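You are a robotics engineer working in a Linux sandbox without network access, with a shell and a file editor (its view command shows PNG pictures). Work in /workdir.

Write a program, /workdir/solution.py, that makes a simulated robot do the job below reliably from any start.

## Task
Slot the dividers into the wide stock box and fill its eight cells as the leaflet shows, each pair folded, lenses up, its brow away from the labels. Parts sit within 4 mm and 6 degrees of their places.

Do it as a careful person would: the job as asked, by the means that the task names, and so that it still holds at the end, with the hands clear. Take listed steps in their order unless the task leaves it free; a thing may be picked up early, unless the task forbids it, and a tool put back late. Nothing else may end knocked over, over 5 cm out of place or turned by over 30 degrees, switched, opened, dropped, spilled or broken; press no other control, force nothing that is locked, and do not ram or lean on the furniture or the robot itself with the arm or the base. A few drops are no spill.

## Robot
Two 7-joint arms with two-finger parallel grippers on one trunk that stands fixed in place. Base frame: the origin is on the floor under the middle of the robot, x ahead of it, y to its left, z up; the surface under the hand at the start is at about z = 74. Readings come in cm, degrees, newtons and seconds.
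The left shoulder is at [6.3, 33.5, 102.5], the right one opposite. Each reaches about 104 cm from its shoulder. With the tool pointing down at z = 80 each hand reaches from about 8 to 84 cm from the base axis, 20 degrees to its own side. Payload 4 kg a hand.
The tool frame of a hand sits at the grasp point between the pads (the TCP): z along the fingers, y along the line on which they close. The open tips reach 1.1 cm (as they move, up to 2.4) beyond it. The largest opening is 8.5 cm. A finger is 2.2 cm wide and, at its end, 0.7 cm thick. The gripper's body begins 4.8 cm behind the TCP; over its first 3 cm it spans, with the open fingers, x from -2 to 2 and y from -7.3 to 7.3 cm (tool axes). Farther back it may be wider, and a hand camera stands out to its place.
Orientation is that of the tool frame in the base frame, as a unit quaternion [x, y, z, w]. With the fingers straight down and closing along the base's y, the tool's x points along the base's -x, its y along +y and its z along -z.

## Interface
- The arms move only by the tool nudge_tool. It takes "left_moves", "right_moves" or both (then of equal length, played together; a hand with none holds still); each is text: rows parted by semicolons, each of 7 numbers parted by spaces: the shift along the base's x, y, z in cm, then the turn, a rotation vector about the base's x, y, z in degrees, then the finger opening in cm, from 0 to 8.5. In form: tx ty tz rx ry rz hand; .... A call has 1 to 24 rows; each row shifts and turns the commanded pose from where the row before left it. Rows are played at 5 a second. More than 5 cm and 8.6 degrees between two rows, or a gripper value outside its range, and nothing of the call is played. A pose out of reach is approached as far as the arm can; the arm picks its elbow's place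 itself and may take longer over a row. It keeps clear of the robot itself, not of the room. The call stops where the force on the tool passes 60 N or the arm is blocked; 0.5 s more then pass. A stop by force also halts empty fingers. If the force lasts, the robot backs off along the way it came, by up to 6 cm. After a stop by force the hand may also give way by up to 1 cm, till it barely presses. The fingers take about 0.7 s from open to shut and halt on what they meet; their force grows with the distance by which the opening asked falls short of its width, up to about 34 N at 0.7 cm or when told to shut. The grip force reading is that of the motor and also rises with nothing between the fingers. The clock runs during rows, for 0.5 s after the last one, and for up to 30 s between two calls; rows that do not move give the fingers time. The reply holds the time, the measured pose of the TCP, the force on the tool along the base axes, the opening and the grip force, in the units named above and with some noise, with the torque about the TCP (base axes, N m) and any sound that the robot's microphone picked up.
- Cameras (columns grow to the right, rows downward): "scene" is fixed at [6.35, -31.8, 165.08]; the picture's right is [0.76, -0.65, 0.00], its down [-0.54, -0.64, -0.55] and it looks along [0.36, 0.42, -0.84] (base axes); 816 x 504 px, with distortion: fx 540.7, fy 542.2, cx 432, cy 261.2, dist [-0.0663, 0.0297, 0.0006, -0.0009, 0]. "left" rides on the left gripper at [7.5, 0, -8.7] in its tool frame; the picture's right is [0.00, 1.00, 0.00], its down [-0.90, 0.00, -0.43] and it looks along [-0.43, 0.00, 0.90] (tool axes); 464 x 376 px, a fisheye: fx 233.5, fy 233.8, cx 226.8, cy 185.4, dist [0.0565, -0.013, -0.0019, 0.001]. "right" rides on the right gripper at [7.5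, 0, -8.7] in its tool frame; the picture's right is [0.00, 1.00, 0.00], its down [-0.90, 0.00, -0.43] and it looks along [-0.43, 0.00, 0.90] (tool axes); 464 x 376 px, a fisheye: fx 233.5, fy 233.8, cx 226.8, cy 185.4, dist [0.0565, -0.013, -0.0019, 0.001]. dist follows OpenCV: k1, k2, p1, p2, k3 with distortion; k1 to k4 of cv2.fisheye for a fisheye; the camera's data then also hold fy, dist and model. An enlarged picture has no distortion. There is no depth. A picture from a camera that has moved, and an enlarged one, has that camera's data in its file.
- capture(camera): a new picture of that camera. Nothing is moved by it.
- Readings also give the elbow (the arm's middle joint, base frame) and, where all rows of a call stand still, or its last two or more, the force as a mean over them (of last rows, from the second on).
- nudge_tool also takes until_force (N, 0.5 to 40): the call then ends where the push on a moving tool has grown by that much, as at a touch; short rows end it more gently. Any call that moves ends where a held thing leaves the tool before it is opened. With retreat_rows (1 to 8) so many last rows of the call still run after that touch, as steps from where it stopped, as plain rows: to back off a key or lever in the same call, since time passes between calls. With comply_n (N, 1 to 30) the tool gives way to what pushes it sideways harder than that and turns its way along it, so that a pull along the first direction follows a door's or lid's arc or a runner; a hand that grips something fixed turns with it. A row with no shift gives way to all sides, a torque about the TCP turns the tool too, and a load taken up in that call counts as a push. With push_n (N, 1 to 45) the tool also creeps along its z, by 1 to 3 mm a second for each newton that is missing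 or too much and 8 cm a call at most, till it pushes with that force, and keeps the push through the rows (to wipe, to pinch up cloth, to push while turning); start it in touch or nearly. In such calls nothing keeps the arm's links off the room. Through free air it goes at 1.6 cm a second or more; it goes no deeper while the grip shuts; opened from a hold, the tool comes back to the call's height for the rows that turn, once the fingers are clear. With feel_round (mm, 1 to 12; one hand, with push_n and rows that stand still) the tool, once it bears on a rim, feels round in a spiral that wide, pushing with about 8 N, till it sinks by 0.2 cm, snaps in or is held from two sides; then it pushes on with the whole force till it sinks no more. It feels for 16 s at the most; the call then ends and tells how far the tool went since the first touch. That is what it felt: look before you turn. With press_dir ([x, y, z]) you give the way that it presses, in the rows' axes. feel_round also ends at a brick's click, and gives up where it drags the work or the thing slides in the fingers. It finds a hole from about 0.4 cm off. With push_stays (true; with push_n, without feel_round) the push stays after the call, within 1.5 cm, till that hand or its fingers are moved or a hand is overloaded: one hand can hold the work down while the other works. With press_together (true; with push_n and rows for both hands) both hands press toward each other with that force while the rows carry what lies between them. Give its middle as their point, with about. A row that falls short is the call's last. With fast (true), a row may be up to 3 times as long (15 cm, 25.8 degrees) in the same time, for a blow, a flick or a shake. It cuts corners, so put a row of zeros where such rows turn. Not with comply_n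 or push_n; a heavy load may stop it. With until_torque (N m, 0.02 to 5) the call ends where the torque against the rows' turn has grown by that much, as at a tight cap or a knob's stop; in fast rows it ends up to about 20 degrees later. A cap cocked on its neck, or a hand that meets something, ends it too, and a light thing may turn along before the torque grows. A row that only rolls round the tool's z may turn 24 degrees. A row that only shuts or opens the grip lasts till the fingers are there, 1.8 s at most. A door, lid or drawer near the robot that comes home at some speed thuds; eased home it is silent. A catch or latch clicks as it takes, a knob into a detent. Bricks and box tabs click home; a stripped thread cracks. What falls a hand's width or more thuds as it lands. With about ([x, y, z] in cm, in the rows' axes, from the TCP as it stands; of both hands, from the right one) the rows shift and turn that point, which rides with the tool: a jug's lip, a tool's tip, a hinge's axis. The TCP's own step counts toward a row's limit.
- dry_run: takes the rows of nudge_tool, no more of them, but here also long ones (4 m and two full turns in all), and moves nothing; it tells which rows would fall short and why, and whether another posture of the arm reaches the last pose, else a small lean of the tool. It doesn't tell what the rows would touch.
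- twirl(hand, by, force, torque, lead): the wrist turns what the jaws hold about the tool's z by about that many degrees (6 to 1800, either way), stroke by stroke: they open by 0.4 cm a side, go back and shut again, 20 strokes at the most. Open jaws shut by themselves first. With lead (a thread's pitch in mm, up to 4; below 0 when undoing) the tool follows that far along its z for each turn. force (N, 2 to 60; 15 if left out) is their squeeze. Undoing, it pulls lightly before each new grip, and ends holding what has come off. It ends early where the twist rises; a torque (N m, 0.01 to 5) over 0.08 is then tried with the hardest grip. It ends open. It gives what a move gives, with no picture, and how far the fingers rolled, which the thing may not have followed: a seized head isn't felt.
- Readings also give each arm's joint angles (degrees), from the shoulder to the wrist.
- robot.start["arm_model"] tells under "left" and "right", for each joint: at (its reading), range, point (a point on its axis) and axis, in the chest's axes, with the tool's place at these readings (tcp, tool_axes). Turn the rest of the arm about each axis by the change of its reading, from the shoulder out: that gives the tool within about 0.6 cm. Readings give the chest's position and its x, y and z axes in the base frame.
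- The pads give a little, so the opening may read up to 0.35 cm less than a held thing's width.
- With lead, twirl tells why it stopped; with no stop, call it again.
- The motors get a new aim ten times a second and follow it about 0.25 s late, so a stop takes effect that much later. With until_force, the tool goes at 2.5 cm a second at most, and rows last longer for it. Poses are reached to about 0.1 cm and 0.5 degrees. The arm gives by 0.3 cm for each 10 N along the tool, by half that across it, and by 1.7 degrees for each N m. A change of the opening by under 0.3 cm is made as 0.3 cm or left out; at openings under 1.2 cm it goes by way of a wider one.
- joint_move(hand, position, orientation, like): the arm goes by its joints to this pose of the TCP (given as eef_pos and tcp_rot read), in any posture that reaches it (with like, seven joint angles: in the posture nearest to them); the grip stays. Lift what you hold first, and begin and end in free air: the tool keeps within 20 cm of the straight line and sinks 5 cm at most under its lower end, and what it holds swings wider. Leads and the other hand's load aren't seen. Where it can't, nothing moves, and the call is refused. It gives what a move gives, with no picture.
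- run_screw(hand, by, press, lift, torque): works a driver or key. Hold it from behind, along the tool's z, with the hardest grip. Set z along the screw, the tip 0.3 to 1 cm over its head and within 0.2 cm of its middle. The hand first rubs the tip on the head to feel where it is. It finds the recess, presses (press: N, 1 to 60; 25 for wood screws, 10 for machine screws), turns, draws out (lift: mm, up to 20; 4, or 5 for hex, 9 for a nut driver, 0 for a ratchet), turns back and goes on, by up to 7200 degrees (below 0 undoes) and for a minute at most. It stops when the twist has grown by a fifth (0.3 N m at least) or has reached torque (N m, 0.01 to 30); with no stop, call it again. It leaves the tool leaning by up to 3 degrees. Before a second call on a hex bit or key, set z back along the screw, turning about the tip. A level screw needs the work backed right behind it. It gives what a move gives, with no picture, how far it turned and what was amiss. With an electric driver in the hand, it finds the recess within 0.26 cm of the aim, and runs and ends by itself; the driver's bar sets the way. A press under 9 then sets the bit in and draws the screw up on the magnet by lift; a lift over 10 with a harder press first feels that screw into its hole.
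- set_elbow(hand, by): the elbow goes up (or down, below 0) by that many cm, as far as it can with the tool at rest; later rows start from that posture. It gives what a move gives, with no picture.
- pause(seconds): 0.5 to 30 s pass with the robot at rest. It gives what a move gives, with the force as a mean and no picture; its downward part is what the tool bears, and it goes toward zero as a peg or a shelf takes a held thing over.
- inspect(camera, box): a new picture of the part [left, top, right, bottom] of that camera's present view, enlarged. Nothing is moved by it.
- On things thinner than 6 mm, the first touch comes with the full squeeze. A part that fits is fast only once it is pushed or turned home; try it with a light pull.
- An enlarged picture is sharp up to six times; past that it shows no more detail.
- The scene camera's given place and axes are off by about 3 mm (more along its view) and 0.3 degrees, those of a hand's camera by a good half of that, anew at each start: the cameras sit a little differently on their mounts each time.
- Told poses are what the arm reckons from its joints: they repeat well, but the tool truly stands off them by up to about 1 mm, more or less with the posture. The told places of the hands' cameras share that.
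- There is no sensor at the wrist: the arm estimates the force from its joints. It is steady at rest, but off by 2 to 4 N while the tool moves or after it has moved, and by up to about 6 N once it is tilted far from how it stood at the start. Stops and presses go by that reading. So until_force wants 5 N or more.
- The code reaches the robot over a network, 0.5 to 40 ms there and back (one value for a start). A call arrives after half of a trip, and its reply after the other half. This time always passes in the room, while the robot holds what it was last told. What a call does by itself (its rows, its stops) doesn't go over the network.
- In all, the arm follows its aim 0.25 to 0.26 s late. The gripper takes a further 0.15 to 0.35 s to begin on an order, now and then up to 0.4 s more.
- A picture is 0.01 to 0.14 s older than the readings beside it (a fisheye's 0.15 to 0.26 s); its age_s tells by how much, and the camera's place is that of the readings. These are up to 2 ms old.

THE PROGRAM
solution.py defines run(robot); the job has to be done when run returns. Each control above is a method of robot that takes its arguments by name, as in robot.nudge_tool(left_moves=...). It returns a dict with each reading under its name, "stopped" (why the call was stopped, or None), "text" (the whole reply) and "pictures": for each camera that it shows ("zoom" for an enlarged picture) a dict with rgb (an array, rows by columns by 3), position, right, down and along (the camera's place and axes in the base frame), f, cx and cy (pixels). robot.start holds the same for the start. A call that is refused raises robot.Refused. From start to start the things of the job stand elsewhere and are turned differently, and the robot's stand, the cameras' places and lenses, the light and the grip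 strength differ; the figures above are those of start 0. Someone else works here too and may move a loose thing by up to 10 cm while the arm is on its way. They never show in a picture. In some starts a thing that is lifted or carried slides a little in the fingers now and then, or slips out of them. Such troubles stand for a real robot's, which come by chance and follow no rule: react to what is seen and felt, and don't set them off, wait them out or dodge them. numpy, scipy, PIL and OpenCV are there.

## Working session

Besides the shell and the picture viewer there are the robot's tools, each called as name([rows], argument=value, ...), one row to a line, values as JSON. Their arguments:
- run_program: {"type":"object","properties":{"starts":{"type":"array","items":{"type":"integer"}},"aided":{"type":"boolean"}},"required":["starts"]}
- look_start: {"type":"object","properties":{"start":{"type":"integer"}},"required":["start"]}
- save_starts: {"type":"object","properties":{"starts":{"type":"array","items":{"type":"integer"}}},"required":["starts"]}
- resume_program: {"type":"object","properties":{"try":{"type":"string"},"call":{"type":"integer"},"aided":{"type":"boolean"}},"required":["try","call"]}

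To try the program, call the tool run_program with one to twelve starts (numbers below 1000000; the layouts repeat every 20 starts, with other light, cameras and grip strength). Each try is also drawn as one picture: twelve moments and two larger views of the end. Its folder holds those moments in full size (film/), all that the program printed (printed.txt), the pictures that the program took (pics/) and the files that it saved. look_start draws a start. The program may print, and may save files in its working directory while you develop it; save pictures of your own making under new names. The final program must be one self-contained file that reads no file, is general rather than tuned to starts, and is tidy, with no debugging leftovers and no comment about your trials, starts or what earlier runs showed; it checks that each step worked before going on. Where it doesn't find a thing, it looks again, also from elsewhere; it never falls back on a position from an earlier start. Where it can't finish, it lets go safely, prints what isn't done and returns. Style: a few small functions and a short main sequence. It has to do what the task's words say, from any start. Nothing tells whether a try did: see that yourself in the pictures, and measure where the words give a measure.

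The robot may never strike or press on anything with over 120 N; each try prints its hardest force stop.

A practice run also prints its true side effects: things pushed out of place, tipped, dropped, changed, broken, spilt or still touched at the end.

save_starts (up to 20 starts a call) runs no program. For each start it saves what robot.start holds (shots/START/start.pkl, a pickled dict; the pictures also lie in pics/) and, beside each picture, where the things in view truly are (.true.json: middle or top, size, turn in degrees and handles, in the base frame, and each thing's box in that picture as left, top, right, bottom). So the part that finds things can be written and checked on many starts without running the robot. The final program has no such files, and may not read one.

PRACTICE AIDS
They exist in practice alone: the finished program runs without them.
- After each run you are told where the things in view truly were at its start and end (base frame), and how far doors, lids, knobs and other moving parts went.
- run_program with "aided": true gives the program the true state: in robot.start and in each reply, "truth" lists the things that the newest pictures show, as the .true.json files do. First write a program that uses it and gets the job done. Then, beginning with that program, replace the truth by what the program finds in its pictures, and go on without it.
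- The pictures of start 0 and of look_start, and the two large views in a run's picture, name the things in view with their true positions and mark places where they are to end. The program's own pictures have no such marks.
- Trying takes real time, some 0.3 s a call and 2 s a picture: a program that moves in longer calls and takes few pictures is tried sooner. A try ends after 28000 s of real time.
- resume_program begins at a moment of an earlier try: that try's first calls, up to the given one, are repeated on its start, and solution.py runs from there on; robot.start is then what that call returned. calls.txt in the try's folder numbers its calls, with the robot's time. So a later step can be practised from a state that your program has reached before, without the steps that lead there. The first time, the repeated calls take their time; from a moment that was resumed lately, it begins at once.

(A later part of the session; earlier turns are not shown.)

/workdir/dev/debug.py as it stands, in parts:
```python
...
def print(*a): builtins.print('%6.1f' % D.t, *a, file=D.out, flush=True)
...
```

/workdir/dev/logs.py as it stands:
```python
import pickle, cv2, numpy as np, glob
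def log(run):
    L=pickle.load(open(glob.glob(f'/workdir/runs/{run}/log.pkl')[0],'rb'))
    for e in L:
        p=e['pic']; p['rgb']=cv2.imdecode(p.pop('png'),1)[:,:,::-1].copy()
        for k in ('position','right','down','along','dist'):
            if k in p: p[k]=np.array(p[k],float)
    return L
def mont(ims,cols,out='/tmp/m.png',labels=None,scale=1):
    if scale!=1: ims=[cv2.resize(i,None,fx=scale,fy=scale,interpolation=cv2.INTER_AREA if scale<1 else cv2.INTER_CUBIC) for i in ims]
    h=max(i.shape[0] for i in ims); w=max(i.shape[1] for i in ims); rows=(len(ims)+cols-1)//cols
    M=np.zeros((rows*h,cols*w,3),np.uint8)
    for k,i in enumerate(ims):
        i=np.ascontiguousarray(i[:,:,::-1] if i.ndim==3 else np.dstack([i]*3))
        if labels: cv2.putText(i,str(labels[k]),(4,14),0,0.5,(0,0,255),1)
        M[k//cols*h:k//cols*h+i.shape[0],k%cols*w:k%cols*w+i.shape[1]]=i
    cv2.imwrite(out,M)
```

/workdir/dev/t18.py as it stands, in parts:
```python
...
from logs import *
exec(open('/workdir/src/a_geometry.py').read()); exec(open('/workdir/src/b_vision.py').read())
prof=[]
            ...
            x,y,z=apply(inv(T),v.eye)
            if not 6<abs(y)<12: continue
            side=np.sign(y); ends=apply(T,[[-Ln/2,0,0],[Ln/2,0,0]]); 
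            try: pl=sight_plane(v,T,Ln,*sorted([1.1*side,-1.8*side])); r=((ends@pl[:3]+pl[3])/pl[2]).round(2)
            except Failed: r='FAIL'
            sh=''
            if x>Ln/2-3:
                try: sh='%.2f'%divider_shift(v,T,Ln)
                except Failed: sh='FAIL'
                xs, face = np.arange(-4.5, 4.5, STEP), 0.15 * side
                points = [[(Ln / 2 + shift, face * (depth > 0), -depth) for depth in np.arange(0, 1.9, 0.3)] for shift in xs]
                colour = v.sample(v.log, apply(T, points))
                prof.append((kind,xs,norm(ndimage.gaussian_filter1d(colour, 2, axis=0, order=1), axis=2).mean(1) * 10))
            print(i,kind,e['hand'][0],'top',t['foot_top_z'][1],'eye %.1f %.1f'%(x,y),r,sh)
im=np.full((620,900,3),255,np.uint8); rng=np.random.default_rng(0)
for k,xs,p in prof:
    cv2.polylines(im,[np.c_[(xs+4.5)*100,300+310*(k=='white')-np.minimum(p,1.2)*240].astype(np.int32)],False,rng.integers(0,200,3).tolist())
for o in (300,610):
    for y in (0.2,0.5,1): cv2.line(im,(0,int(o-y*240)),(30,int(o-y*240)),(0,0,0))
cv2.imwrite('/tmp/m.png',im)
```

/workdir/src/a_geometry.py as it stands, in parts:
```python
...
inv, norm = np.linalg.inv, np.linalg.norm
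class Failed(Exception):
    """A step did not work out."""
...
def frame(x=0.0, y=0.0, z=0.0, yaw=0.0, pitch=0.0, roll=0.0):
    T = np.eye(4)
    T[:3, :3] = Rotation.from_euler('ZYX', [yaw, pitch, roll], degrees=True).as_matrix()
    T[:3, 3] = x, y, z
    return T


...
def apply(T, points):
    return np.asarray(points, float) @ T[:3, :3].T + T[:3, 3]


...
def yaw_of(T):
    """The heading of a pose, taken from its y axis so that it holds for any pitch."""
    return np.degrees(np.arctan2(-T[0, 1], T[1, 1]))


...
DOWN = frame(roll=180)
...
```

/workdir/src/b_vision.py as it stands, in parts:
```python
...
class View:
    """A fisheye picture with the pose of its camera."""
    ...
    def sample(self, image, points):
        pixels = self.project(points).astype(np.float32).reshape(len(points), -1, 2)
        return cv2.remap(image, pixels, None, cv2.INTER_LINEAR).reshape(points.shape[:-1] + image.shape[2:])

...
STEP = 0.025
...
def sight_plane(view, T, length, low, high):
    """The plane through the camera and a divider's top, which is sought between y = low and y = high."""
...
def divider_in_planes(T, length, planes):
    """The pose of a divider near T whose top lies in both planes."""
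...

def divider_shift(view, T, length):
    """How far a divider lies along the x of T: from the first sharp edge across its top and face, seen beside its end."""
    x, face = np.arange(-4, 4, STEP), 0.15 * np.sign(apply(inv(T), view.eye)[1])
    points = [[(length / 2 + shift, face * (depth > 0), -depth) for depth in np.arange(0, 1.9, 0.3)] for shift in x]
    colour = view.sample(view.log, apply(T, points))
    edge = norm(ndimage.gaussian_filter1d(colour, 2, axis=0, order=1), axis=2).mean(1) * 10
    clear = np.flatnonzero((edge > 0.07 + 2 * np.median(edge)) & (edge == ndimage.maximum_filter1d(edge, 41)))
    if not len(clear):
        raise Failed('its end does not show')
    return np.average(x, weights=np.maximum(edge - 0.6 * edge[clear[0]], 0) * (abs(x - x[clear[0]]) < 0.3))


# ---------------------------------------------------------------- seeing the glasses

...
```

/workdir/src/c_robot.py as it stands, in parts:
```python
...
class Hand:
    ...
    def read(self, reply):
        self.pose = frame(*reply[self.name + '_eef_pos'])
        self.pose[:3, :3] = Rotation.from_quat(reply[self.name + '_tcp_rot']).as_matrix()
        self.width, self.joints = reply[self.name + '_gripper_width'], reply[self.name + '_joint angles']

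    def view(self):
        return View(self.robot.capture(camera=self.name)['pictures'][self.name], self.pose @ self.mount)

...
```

View /tmp/m.png

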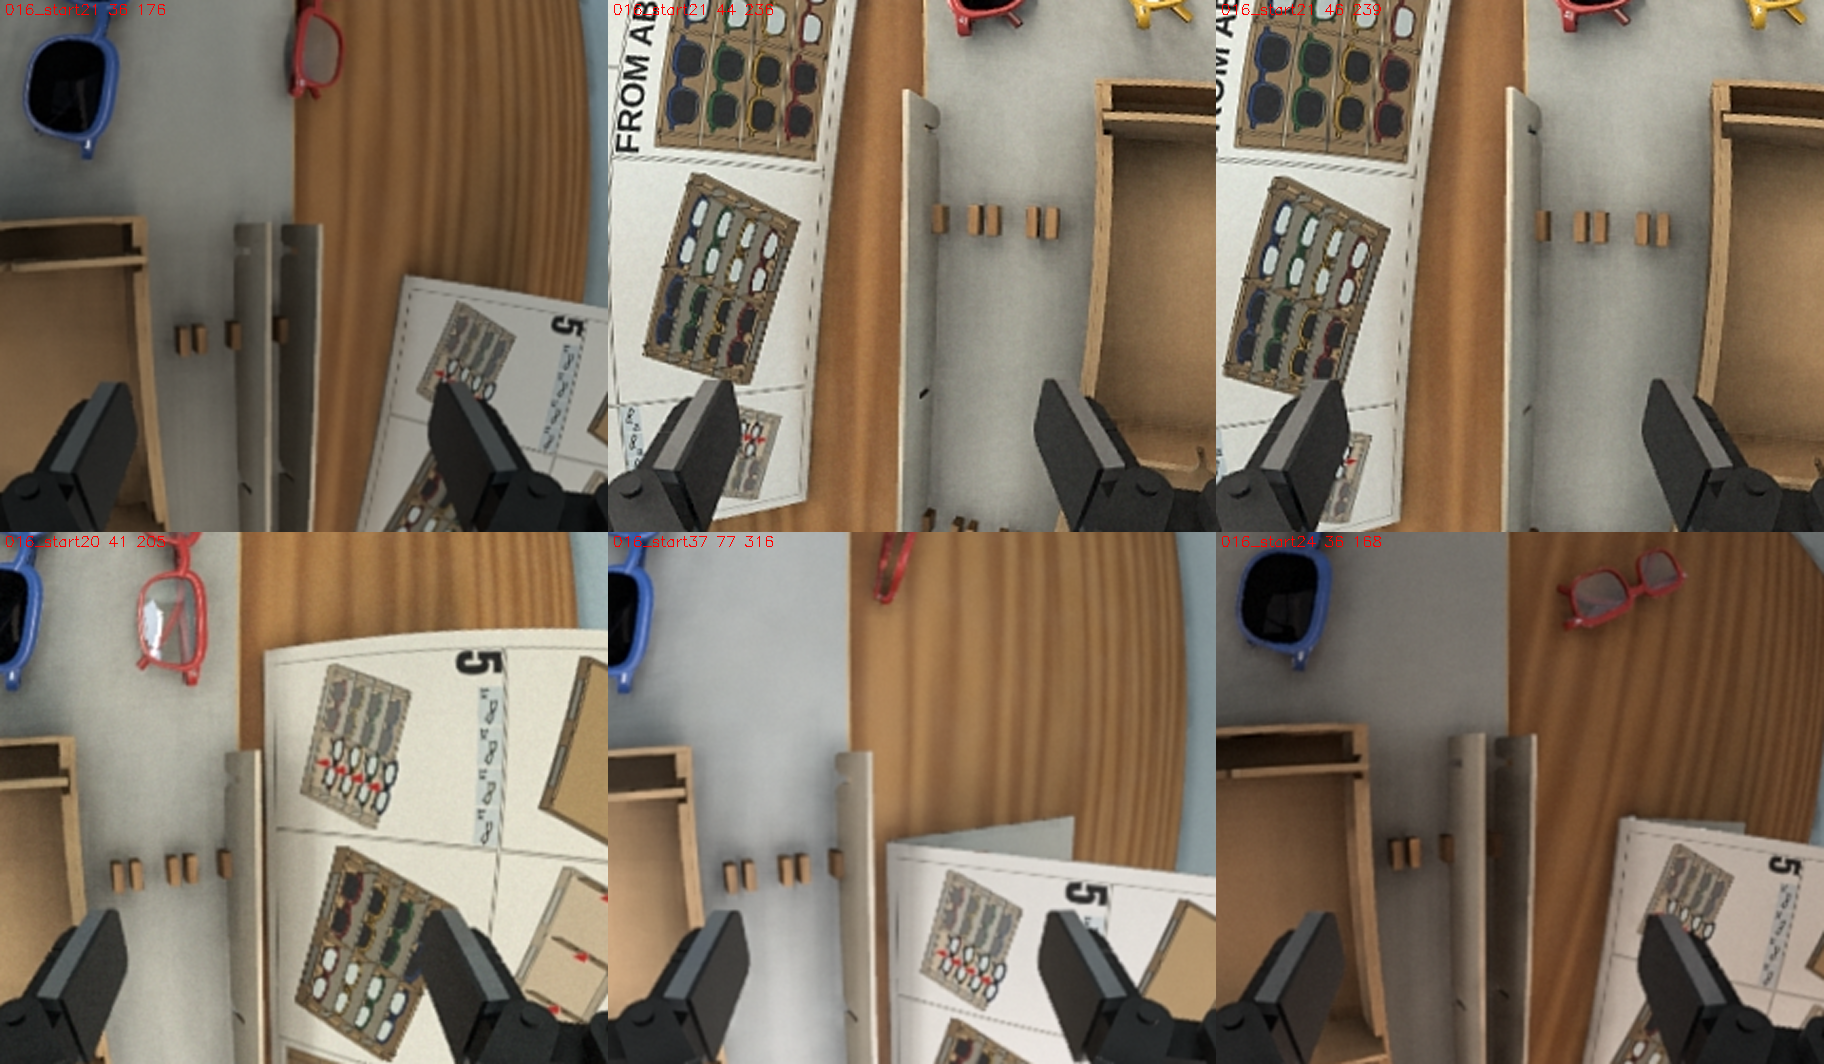

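```bash
cd /workdir; python - <<'E'
p='src/b_vision.py'; s=open(p).read()
old=s[s.index('def divider_shift'):s.index('# ---------------------------------------------------------------- seeing the glasses')]
new='''def divider_shift(view, T, length):
    """How far a divider lies along the x of T, from the first lasting change in colour along its top and face."""
    x, face = np.arange(-7, 7, STEP), 0.15 * np.sign(apply(inv(T), view.eye)[1])
    points = [[(length / 2 + shift, face * (depth > 0), -depth) for depth in (0, 0, 0.4, 0.8, 1.2)] for shift in x]
    colour = ndimage.median_filter(view.sample(view.log, apply(T, points)), (101, 1, 1))
    edge = norm(ndimage.gaussian_filter1d(colour, 2, axis=0, order=1), axis=2).mean(1) * 10
    clear = np.flatnonzero((edge > 0.09) & (edge == ndimage.maximum_filter1d(edge, 61)))
    if not len(clear):
        raise Failed('its end does not show')
    return np.average(x, weights=np.maximum(edge - 0.6 * edge[clear[0]], 0) * (abs(x - x[clear[0]]) < 0.3))


'''
s=s.replace(old,new); open(p,'w').write(s)
s=open('dev/t18.py').read()
s=s.replace("xs, face = np.arange(-4.5, 4.5, STEP)","xs, face = np.arange(-7, 7, STEP)").replace("np.arange(0, 1.9, 0.3)","(0,0,0.4,0.8,1.2)").replace("colour = v.sample(v.log, apply(T, points))","colour = ndimage.median_filter(v.sample(v.log, apply(T, points)),(101,1,1))").replace("(xs+4.5)*100","(xs+7)*64").replace("x>Ln/2-3","x>Ln/2-7").replace("*sorted([1.1*side,-1.8*side])","-0.45,0.45").replace("if not 6<abs(y)<12","if not 7.5<abs(y)<12.5").replace('np.minimum(p,1.2)*240','np.minimum(p,0.6)*480').replace("for y in (0.2,0.5,1): cv2.line(im,(0,int(o-y*240)),(30,int(o-y*240)),(0,0,0))","cv2.line(im,(0,int(o-0.09*480)),(900,int(o-0.09*480)),(0,0,0))")
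s=s.replace("            print(i,kind","            if isinstance(r,str) or abs(r).max()>0.65 or sh=='FAIL' or (sh and abs(float(sh))>0.2): print(i,kind")
open('dev/t18.py','w').write(s)
E
python dev/t18.py 015_start20 015_start37 015_start22 015_start31 016_start2{0,1,2,4} 016_start3{1,7} | paste - - | cut -c1-130
```

```text
015_start20	21 brown r top 79.1 eye 12.8 12.5 [0.2  0.16] -6.46
34 white r top 79.1 eye 16.7 8.6 [0.59 0.53] 0.21	34 white r top 79.1 eye 16.6 11.7 [0.52 0.57] -5.92
46 white r top 79.1 eye 16.3 8.7 [-0.   -0.44] -1.68	49 white r top 79.1 eye 16.4 8.7 [0.89 0.71] 0.25
49 white r top 79.1 eye 16.5 11.7 [0.57 0.57] -5.88	015_start37
16 brown r top 79.1 eye 12.1 9.3 [ 0.37 -0.05] -5.17	015_start22
25 brown r top 79.1 eye 12.4 12.3 [0.   0.16] -6.80	32 brown r top 79.1 eye 12.8 12.4 [0.12 0.08] -6.74
41 brown r top 79.1 eye 12.3 10.6 [0.11 0.11] -6.78	57 brown r top 79.1 eye 12.2 10.6 [0.22 0.22] -6.67
73 brown r top 79.1 eye 12.4 10.6 [0.16 0.16] -6.72	98 white l top 79.1 eye 19.7 -11.8 [0.6 0.3] 0.24
101 white l top 79.1 eye 20.2 -11.7 [0.62 0.5 ] 0.28	104 white l top 79.1 eye 20.5 -8.6 [0.72 0.39] 3.96
104 white l top 79.1 eye 20.3 -11.6 [0.53 0.25] 0.22	107 white l top 79.1 eye 20.2 -11.7 [0.47 0.3 ] 0.23
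110 white l top 79.1 eye 21.8 -8.6 [ 0.61 -0.  ] 0.21	110 white l top 79.1 eye 21.4 -11.7 [0.73 0.08] 0.21
015_start31	19 brown r top 79.1 eye 12.0 12.4 [0.57 0.49] -2.08
24 brown r top 79.1 eye 12.7 9.0 [0.67 0.34] 0.07	29 brown r top 79.1 eye 13.0 9.0 [0.69 0.75] 0.11
016_start20	16 brown r top 79.1 eye 13.6 10.0 [0.2 0.1] -5.23
21 brown r top 79.1 eye 13.0 10.0 [0.3  0.25] -5.05	41 white r top 79.5 eye 15.7 -11.7 FAIL FAIL
44 white r top 79.5 eye 16.0 -11.6 FAIL FAIL	44 white r top 79.1 eye 16.5 9.7 [0.67 0.44] 0.32
47 white r top 79.5 eye 16.3 -11.7 FAIL FAIL	016_start21
16 brown r top 79.1 eye 12.3 10.2 [0.35 0.45] -5.28	21 brown r top 79.1 eye 12.2 10.1 [0.1 0.1] -5.25
26 brown r top 79.1 eye 12.4 10.1 [-0.05 -0.  ] -5.29	44 white l top 79.5 eye 10.5 11.7 FAIL 6.12
48 white l top 79.5 eye 10.4 9.6 [ 0.06 -0.63] -2.74	48 white l top 79.1 eye 10.0 -11.6 [0.15 0.25] 0.35
60 white r top 79.5 eye 15.9 -11.7 FAIL FAIL	016_start22
22 brown r top 79.1 eye 5.9 9.8 [ 0.25 -0.05] -6.82	25 brown r top 79.1 eye 6.1 10.0 [0.3 0. ] -6.79
32 brown r top 79.1 eye 8.0 11.4 [0.12 0.08] -6.80	016_start24
21 brown r top 79.1 eye 12.2 9.9 [0.31 0.31] -6.56	38 white r top 79.1 eye 15.2 8.0 [0.41 0.  ] FAIL
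40 white r top 79.5 eye 15.3 -11.7 FAIL FAIL	45 white r top 79.5 eye 16.1 -11.4 FAIL FAIL
016_start31	21 brown r top 79.1 eye 12.7 10.1 [0.5 0.4] -5.30
41 white l top 79.5 eye 16.4 11.5 FAIL -5.59	016_start37
41 white r top 79.5 eye 16.4 -10.8 FAIL FAIL	43 white r top 79.5 eye 12.4 -10.7 FAIL -6.29
47 white r top 79.5 eye 12.3 -8.8 [ 0.41 -0.14] -1.13	59 white r top 79.5 eye 16.4 -10.8 FAIL FAIL
61 white r top 79.5 eye 12.3 -10.9 FAIL 5.83	65 white r top 79.5 eye 12.3 -8.8 [ 0.48 -0.14] -1.19
77 white r top 79.5 eye 16.4 -10.8 FAIL FAIL	79 white r top 79.5 eye 12.5 -10.8 FAIL 5.96
82 white r top 79.5 eye 10.9 -11.2 FAIL 6.19	
```

View /tmp/m.png

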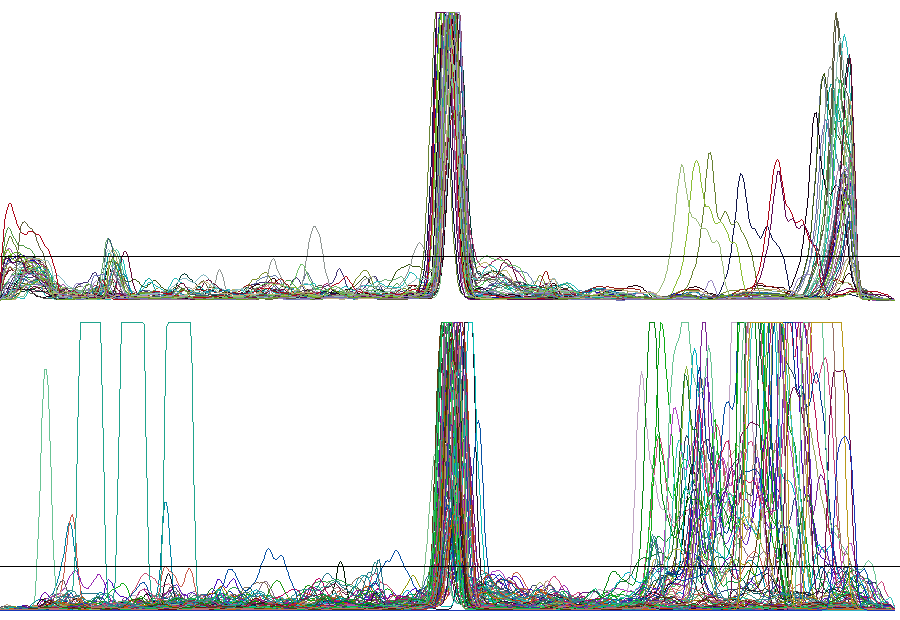

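```bash
cd /workdir; python - <<'E'
p='src/b_vision.py'; s=open(p).read()
old=s[s.index('def divider_shift'):s.index('# ---------------------------------------------------------------- seeing the glasses')]
new='''def divider_shift(view, T, length):
    """How far a divider lies along the x of T, from where the step between its face and its top ends."""
    x, face = np.arange(-10, 7, STEP), 0.15 * np.sign(apply(inv(T), view.eye)[1])
    points = [[(length / 2 + shift, face * (depth > 0), -depth) for depth in (0, 0.6, 0.9, 1.2)] for shift in x]
    colour = view.sample(view.log, apply(T, points))
    step = (colour[:, 0] - colour[:, 1]).mean(1)
    usual = np.median(step[x < -5])
    end = x[np.cumsum(step.clip(0, usual) - 0.4 * usual).argmax()]
    edge = norm(ndimage.gaussian_filter1d(colour, 2, axis=0, order=1), axis=2).mean(1) * (abs(x - end) < 0.5)
    if usual < 0.05 or abs(end) > 6.5 or edge.max() < 0.006:
        raise Failed('its end does not show')
    return np.average(x, weights=np.maximum(edge - 0.6 * edge.max(), 0))


'''
s=s.replace(old,new); open(p,'w').write(s)
s=open('dev/t18.py').read()
s=s.replace("if x>Ln/2-7:","if x>Ln/2-7 and t['foot_top_z'][1]>79.3: continue\n            if x>Ln/2-7:\n                if not isinstance(r,str): T=divider_in_planes(T,Ln,[pl,(0,0,1,-T[2,3]+0.12)])")
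s=s[:s.index("im=np.full")]+"print(len(prof))\n"
open('dev/t18.py','w').write(s)
E
python dev/t18.py 015_start20 015_start37 015_start22 015_start31 016_start2{0,1,2,4} 016_start3{1,7} | paste - - | cut -c1-130
```

```text
015_start20	34 white r top 79.1 eye 16.7 8.6 [0.59 0.53] 0.22
34 white r top 79.1 eye 16.6 11.7 [0.52 0.57] 0.23	49 white r top 79.1 eye 16.4 8.7 [0.89 0.71] 0.26
49 white r top 79.1 eye 16.5 11.7 [0.57 0.57] 0.26	015_start37
015_start22	90 white l top 79.1 eye 16.9 -12.1 [ 0.49 -0.04] FAIL
95 white l top 79.1 eye 16.6 -9.2 [ 0.49 -0.05] FAIL	98 white l top 79.1 eye 19.8 -8.7 [0.58 0.23] FAIL
98 white l top 79.1 eye 19.7 -11.8 [0.6 0.3] 0.28	101 white l top 79.1 eye 20.3 -8.7 [0.56 0.62] FAIL
101 white l top 79.1 eye 20.2 -11.7 [0.62 0.5 ] 0.37	104 white l top 79.1 eye 20.5 -8.6 [0.72 0.39] FAIL
104 white l top 79.1 eye 20.3 -11.6 [0.53 0.25] 0.24	107 white l top 79.1 eye 20.5 -8.7 [0.58 0.47] FAIL
107 white l top 79.1 eye 20.2 -11.7 [0.47 0.3 ] 0.26	110 white l top 79.1 eye 21.4 -11.7 [0.73 0.08] 0.19
015_start31	24 brown r top 79.1 eye 12.7 9.0 [0.67 0.34] 0.06
29 brown r top 79.1 eye 13.0 9.0 [0.69 0.75] 0.10	34 white l top 79.1 eye 17.1 -11.8 [ 0.08 -0.08] FAIL
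39 white l top 79.1 eye 16.5 -8.8 [0.57 0.4 ] FAIL	42 white l top 79.1 eye 19.7 -8.9 [-0.11 -0.33] FAIL
45 white l top 79.1 eye 20.2 -8.8 [ 0.39 -0.06] FAIL	48 white l top 79.1 eye 20.1 -8.8 [ 0.22 -0.17] FAIL
016_start20	44 white r top 79.1 eye 16.5 9.7 [0.67 0.44] 0.31
016_start21	48 white l top 79.1 eye 10.0 -11.6 [0.15 0.25] 0.35
60 white r top 79.1 eye 16.4 10.0 [-0.05  0.05] FAIL	016_start22
016_start24	45 white r top 79.1 eye 16.0 9.7 [0.21 0.16] FAIL
016_start31	36 white l top 79.1 eye 16.6 -9.9 [ 0.25 -0.1 ] FAIL
016_start37	59 white r top 79.1 eye 16.5 10.0 [0.3  0.05] FAIL
77 white r top 79.1 eye 16.4 10.0 [0.45 0.15] FAIL	130
```

```bash
cd /workdir; cat > dev/t19.py <<'E'
import sys; sys.path.insert(0,'/workdir/dev'); sys.path.insert(0,'/workdir')
from logs import *
exec(open('/workdir/src/a_geometry.py').read()); exec(open('/workdir/src/b_vision.py').read())
ims=[]
for a in sys.argv[1:]:
    r,i=a.split(':'); e=log(r)[int(i)]; v=View(e['pic'],e['tool']@e['mount']); hd=yaw_of(e['tool']@DOWN); Ln=32.9
    for t in e['truth']:
        if t['name']!='white divider' or t['foot_top_z'][1]>79.3: continue
        T=frame(*t['centre'][:2],t['foot_top_z'][1],hd+(t['yaw']-hd+90)%180-90); x,y,z=apply(inv(T),v.eye)
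        if not 7.5<abs(y)<10.5: continue
        T=divider_in_planes(T,Ln,[sight_plane(v,T,Ln,-.45,.45),(0,0,1,-T[2,3]+0.12)])
        xs=np.arange(-10,7,0.025); ys=np.arange(-1,2.5,0.025)*np.sign(y)
        P=np.stack(np.broadcast_arrays(xs[None]+Ln/2,ys[:,None],0),-1)
        c=v.sample(v.log,apply(T,P)); ims.append(np.clip(np.exp(c)-8,0,255).astype(np.uint8))
        l=c.mean(2); print(a,'profile across at -3',l[20:100:4,240:320].mean(1).round(2))
mont(ims,2)
E
python dev/t19.py 015_start22:95 015_start31:39 016_start21:60 016_start24:45 016_start31:36 016_start37:59
```

```text
015_start22:95 profile across at -3 [4.23 4.28 4.54 4.89 5.11 5.17 5.1  4.93 4.79 4.75 4.74 4.73 4.72 4.71
 4.68 4.65 4.62 4.58 4.55 4.53]
015_start31:39 profile across at -3 [4.64 4.67 4.82 5.1  5.29 5.32 5.16 4.9  4.82 4.82 4.82 4.8  4.79 4.76
 4.72 4.67 4.61 4.56 4.55 4.52]
016_start21:60 profile across at -3 [4.5  4.52 4.61 4.78 4.93 4.96 4.87 4.72 4.62 4.59 4.57 4.56 4.53 4.49
 4.45 4.42 4.39 4.36 4.33 4.31]
016_start24:45 profile across at -3 [4.24 4.25 4.4  4.67 4.85 4.89 4.85 4.76 4.69 4.66 4.65 4.63 4.61 4.59
 4.55 4.5  4.46 4.42 4.4  4.4 ]
016_start31:36 profile across at -3 [4.55 4.53 4.57 4.79 5.11 5.2  5.1  4.89 4.74 4.7  4.69 4.67 4.66 4.65
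 4.63 4.59 4.55 4.51 4.48 4.45]
016_start37:59 profile across at -3 [4.84 4.86 4.93 5.06 5.2  5.28 5.24 5.12 5.01 4.97 4.96 4.95 4.92 4.9
 4.87 4.84 4.82 4.8  4.78 4.76]
```

View /tmp/m.png

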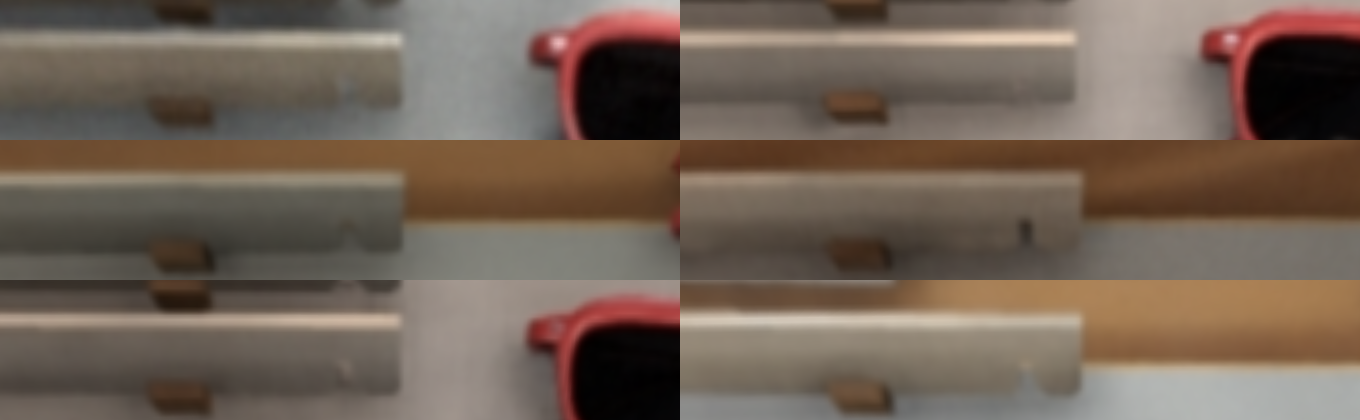

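```bash
cd /workdir; python - <<'E'
p='src/b_vision.py'; s=open(p).read()
s=s.replace("end = x[np.cumsum(step.clip(0, usual) - 0.4 * usual).argmax()]","end = x[np.cumsum((step > 0.45 * usual) - 0.75).argmax()]").replace("(0, 0.6, 0.9, 1.2)","(0, 0.45, 0.8, 1.2)").replace("(abs(x - end) < 0.5)","(abs(x - end) < 0.7)")
open(p,'w').write(s)
E
python dev/t18.py 015_start20 015_start37 015_start22 015_start31 016_start2{0,1,2,4} 016_start3{1,7} | paste - - | cut -c1-130
cat > dev/pdata.py <<'E'
# collect overhead looks at pairs with the truth
import sys; sys.path.insert(0,'/workdir/dev')
from logs import *
import pickle
out=[]
for run in sys.argv[2:]:
    L=log(run); seen={}
    for i,e in enumerate(L):
        if e['tag']!='locate_pair': continue
        eye=(e['tool']@e['mount'])[:3,3]
        for t in e['truth']:
            if t['name']==e['cur'] and np.hypot(*(eye[:2]-t['centre'][:2]))<8:
                k=(t['name'],tuple(t['centre']),e['hand'])
                if seen.get(k,0)<1: out.append(dict(run=run,i=i,pic=e['pic'],cam=e['tool']@e['mount'],box=e['box'],t=t))
                seen[k]=seen.get(k,0)+1
pickle.dump(out,open(sys.argv[1],'wb')); print(len(out))
E
python dev/pdata.py dev/pdata.pkl 016_start20 016_start21 016_start24 016_start31
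```

```text
015_start20	34 white r top 79.1 eye 16.7 8.6 [0.59 0.53] 0.22
34 white r top 79.1 eye 16.6 11.7 [0.52 0.57] 0.22	49 white r top 79.1 eye 16.4 8.7 [0.89 0.71] 0.26
49 white r top 79.1 eye 16.5 11.7 [0.57 0.57] 0.26	015_start37
015_start22	98 white l top 79.1 eye 19.7 -11.8 [0.6 0.3] 0.28
101 white l top 79.1 eye 20.3 -8.7 [0.56 0.62] 0.34	101 white l top 79.1 eye 20.2 -11.7 [0.62 0.5 ] 0.37
104 white l top 79.1 eye 20.5 -8.6 [0.72 0.39] 0.18	104 white l top 79.1 eye 20.3 -11.6 [0.53 0.25] 0.24
107 white l top 79.1 eye 20.2 -11.7 [0.47 0.3 ] 0.26	110 white l top 79.1 eye 21.4 -11.7 [0.73 0.08] 0.19
015_start31	24 brown r top 79.1 eye 12.7 9.0 [0.67 0.34] 0.07
29 brown r top 79.1 eye 13.0 9.0 [0.69 0.75] 0.11	016_start20
44 white r top 79.1 eye 16.5 9.7 [0.67 0.44] 0.31	016_start21
48 white l top 79.1 eye 10.0 -11.6 [0.15 0.25] 0.35	016_start22
016_start24	38 white r top 79.1 eye 15.2 8.0 [0.41 0.  ] 0.22
45 white r top 79.1 eye 16.0 9.7 [0.21 0.16] FAIL	016_start31
016_start37	130
232
```

```bash
cd /workdir; ls; wc -l src/*.py dev/*.py dev/*.sh; cat dev/build.sh; cat src/a_geometry.py
```

```text
dev
pics
runs
shots
solution.py
src
start0
   117 src/a_geometry.py
   290 src/b_vision.py
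   203 src/c_robot.py
   321 src/d_steps.py
   195 dev/aided.py
    96 dev/core.py
    98 dev/debug.py
   107 dev/dv.py
    26 dev/e1.py
    23 dev/gdata.py
    61 dev/geo.py
    71 dev/gl.py
    59 dev/lib0.py
    17 dev/logs.py
    10 dev/mont.py
    16 dev/pdata.py
     7 dev/s1.py
    16 dev/s2.py
    10 dev/show.py
    22 dev/t1.py
    14 dev/t10.py
    15 dev/t11.py
    25 dev/t12.py
    24 dev/t13.py
    14 dev/t14.py
     9 dev/t15.py
    20 dev/t16.py
    22 dev/t17.py
    30 dev/t18.py
    16 dev/t19.py
    16 dev/t2.py
    27 dev/t3.py
    15 dev/t4.py
    22 dev/t5.py
    41 dev/t6.py
    28 dev/t7.py
    17 dev/t8.py
    43 dev/t9.py
   140 dev/vis.py
     2 dev/brief.sh
     5 dev/build.sh
  2310 total
#!/bin/bash
cd /workdir
cat src/a_geometry.py src/b_vision.py src/c_robot.py src/d_steps.py > solution.py
[ "$1" = debug ] && cat dev/debug.py >> solution.py
python -m pyflakes solution.py 2>/dev/null; python -c "import ast;ast.parse(open('/workdir/solution.py').read())"; wc -l solution.py
"""Slots the dividers into the wide stock box and fills its eight cells as the leaflet shows.

Lengths are in cm and angles in degrees; a pose is a 4 x 4 matrix in the base frame.
"""
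from contextlib import suppress
from itertools import product

import cv2
import numpy as np
from scipy import ndimage
from scipy.optimize import least_squares
from scipy.spatial import cKDTree
from scipy.spatial.transform import Rotation

inv, norm = np.linalg.inv, np.linalg.norm


class Failed(Exception):
    """A step did not work out."""


# ---------------------------------------------------------------- geometry

def frame(x=0.0, y=0.0, z=0.0, yaw=0.0, pitch=0.0, roll=0.0):
    T = np.eye(4)
    T[:3, :3] = Rotation.from_euler('ZYX', [yaw, pitch, roll], degrees=True).as_matrix()
    T[:3, 3] = x, y, z
    return T


def offset(v):
    """The pose given by a shift and a rotation vector."""
    T = frame(*v[:3])
    T[:3, :3] = Rotation.from_rotvec(v[3:], degrees=True).as_matrix()
    return T


def difference(A, B):
    """Shift and rotation vector of B in the axes of A."""
    T = inv(A) @ B
    return np.r_[T[:3, 3], Rotation.from_matrix(T[:3, :3]).as_rotvec(degrees=True)]


def apply(T, points):
    return np.asarray(points, float) @ T[:3, :3].T + T[:3, 3]


def up(T, height):
    return frame(z=height) @ T


def yaw_of(T):
    """The heading of a pose, taken from its y axis so that it holds for any pitch."""
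    return np.degrees(np.arctan2(-T[0, 1], T[1, 1]))


def pitch_of(T):
    return np.degrees(np.arctan2(-T[2, 0], T[2, 2]))


def unit(v):
    return v / (norm(v, axis=-1, keepdims=True) + 1e-12)


# ---------------------------------------------------------------- the kit
# The box's frame lies in the middle of its rim: x away from the labels, which face the robot, y to the left.
# A divider's frame lies in the middle of its top edge, x along it.
# A pair's frame has x toward the brow and z out of the lenses.

TABLE, RIM_OVER_TABLE, RIM_OVER_BOARD, BOX_DEPTH = 74.0, 4.4, 3.5, 3.1
DIVIDER_HEIGHT, DIVIDER_LENGTH = 4.2, {'brown': 23.9, 'white': 32.9}
SEATS = {**{('brown', place): frame(0, y, 1.1) for place, y in (('left', 14.9), ('middle', 0), ('right', -14.9))},
         **{('white', place): frame(x, 0, 1.1, 90) for place, x in (('near', -5.9), ('middle', 0), ('far', 5.9))}}
ROWS = {'blue': 8.85, 'green': 2.95, 'yellow': -2.95, 'red': -8.85}
COLUMNS = {'sunglasses': 7.45, 'reading glasses': -7.45}
RESTING, PAIR_HEIGHT = frame(roll=4.5), 1.3
CELLS = {(colour, kind): frame(ROWS[colour], COLUMNS[kind], PAIR_HEIGHT - BOX_DEPTH) @ RESTING
         for kind in COLUMNS for colour in ROWS}
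DOWN = frame(roll=180)


def stripe(start, end, width, normal=(0, 0, 1)):
    """Pieces of a thin face (or of an edge, at width 0): rows of middle, half span, direction across and width."""
    start, span = np.array(start, float), np.subtract(end, start)
    n = max(1, round(norm(span)))
    return np.array([[*start + span * (i + 0.5) / n, *span * 0.4 / n, *unit(np.cross(span, normal)), width]
                     for i in range(n)])


def wire(scale):
    """A folded pair as a chain of balls: rows of x, y, z, radius and whether it belongs to the front."""
    scale = np.array([scale, 1, 1, 1])
    rim = [(1.35, 5.87, .32, .27), (.05, 5.89, .32, .17), (-1.24, 5.53, .31, .16), (-1.9, 4.77, .36, .16),
           (-2.08, 3.37, .46, .16), (-1.89, 1.92, .55, .16), (-1.16, 1.21, .57, .16), (0, .92, .57, .17),
           (1.28, .96, .64, .28), (1.98, 1.76, .6, .31), (2.1, 3.5, .52, .31), (1.97, 5, .36, .32)]
    front = [[(1.42, 6.77, -.12, .26), *rim, rim[0]], [(.66, .85, .57, .19), (1.02, 0, .67, .28)]]
    temples = [[(1.48, 6.59, -.46, .23), (1.38, .57, -.56, .19), (.8, -2.66, -.61, .16), (-1.3, -5.6, -.61, .17)],
               [(1.53, -6.53, -.52, .24), (1.41, -.45, -1.05, .17), (.8, 2.56, -1.44, .14), (-1.34, 5.53, -1.65, .2)]]
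    lines = [line * scale * [1, side, 1, 1] for line in front for side in (1, -1)]
    lines += [np.r_[line[:2] * scale, line[2:]] for line in temples]
    return np.array([[*ball, i < 4] for i, line in enumerate(lines) for a, b in zip(line, line[1:])
                     for ball in np.linspace(a, b, round(norm(b - a) / 0.12), endpoint=False)])


WIRES = {'sunglasses': wire(1.0), 'reading glasses': wire(0.79)}
LENSES = np.array([[x, y * side, 0.4] for x, y, side in product((-0.7, 0, 0.7), (2.4, 3.4, 4.4), (1, -1))])
RIM = np.vstack([stripe([x, -16, 0], [x, 16, 0], 0.7) for x in (-12, 12)] +
                [stripe([-11, y, 0], [11, y, 0], 0.3) for y in (-16.72, 16.72)])
PADS = np.vstack([stripe(np.multiply(a, [1, s, 1]), np.multiply(b, [1, s, 1]), 0, n) for s in (1, -1) for a, b, n in (
    ([0.96, 4.45, 1.1], [0.96, 4.6, 1.1], (0, 0, 1)), ([0.96, 4.6, 1.1], [0.96, 4.75, 1.1], (0, 0, 1)),
    ([-0.8, 4.23, 1.1], [0.7, 4.23, 1.1], (0, 0, 1)), ([-1.08, 4.25, -1.0], [-1.08, 4.23, 0.7], (1, 0, 0)))])


WALLS = np.vstack([np.linspace((x, -16.7, top - z), (x, 16.7, top - z), 90) for z in (0.15, 1.4, 2.6)
                   for x, top in ((-12, 0), (-11.8, 0), (-5.9, 1.1), (0, 1.1), (5.9, 1.1), (11.8, 0), (12, 0))] +
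                  [np.linspace((-12, y, top - z), (12, y, top - z), 70) for z in (0.15, 1.4, 2.6)
                   for y, top in ((-16.7, 0), (-14.9, 1.1), (0, 1.1), (14.9, 1.1), (16.7, 0))])
```

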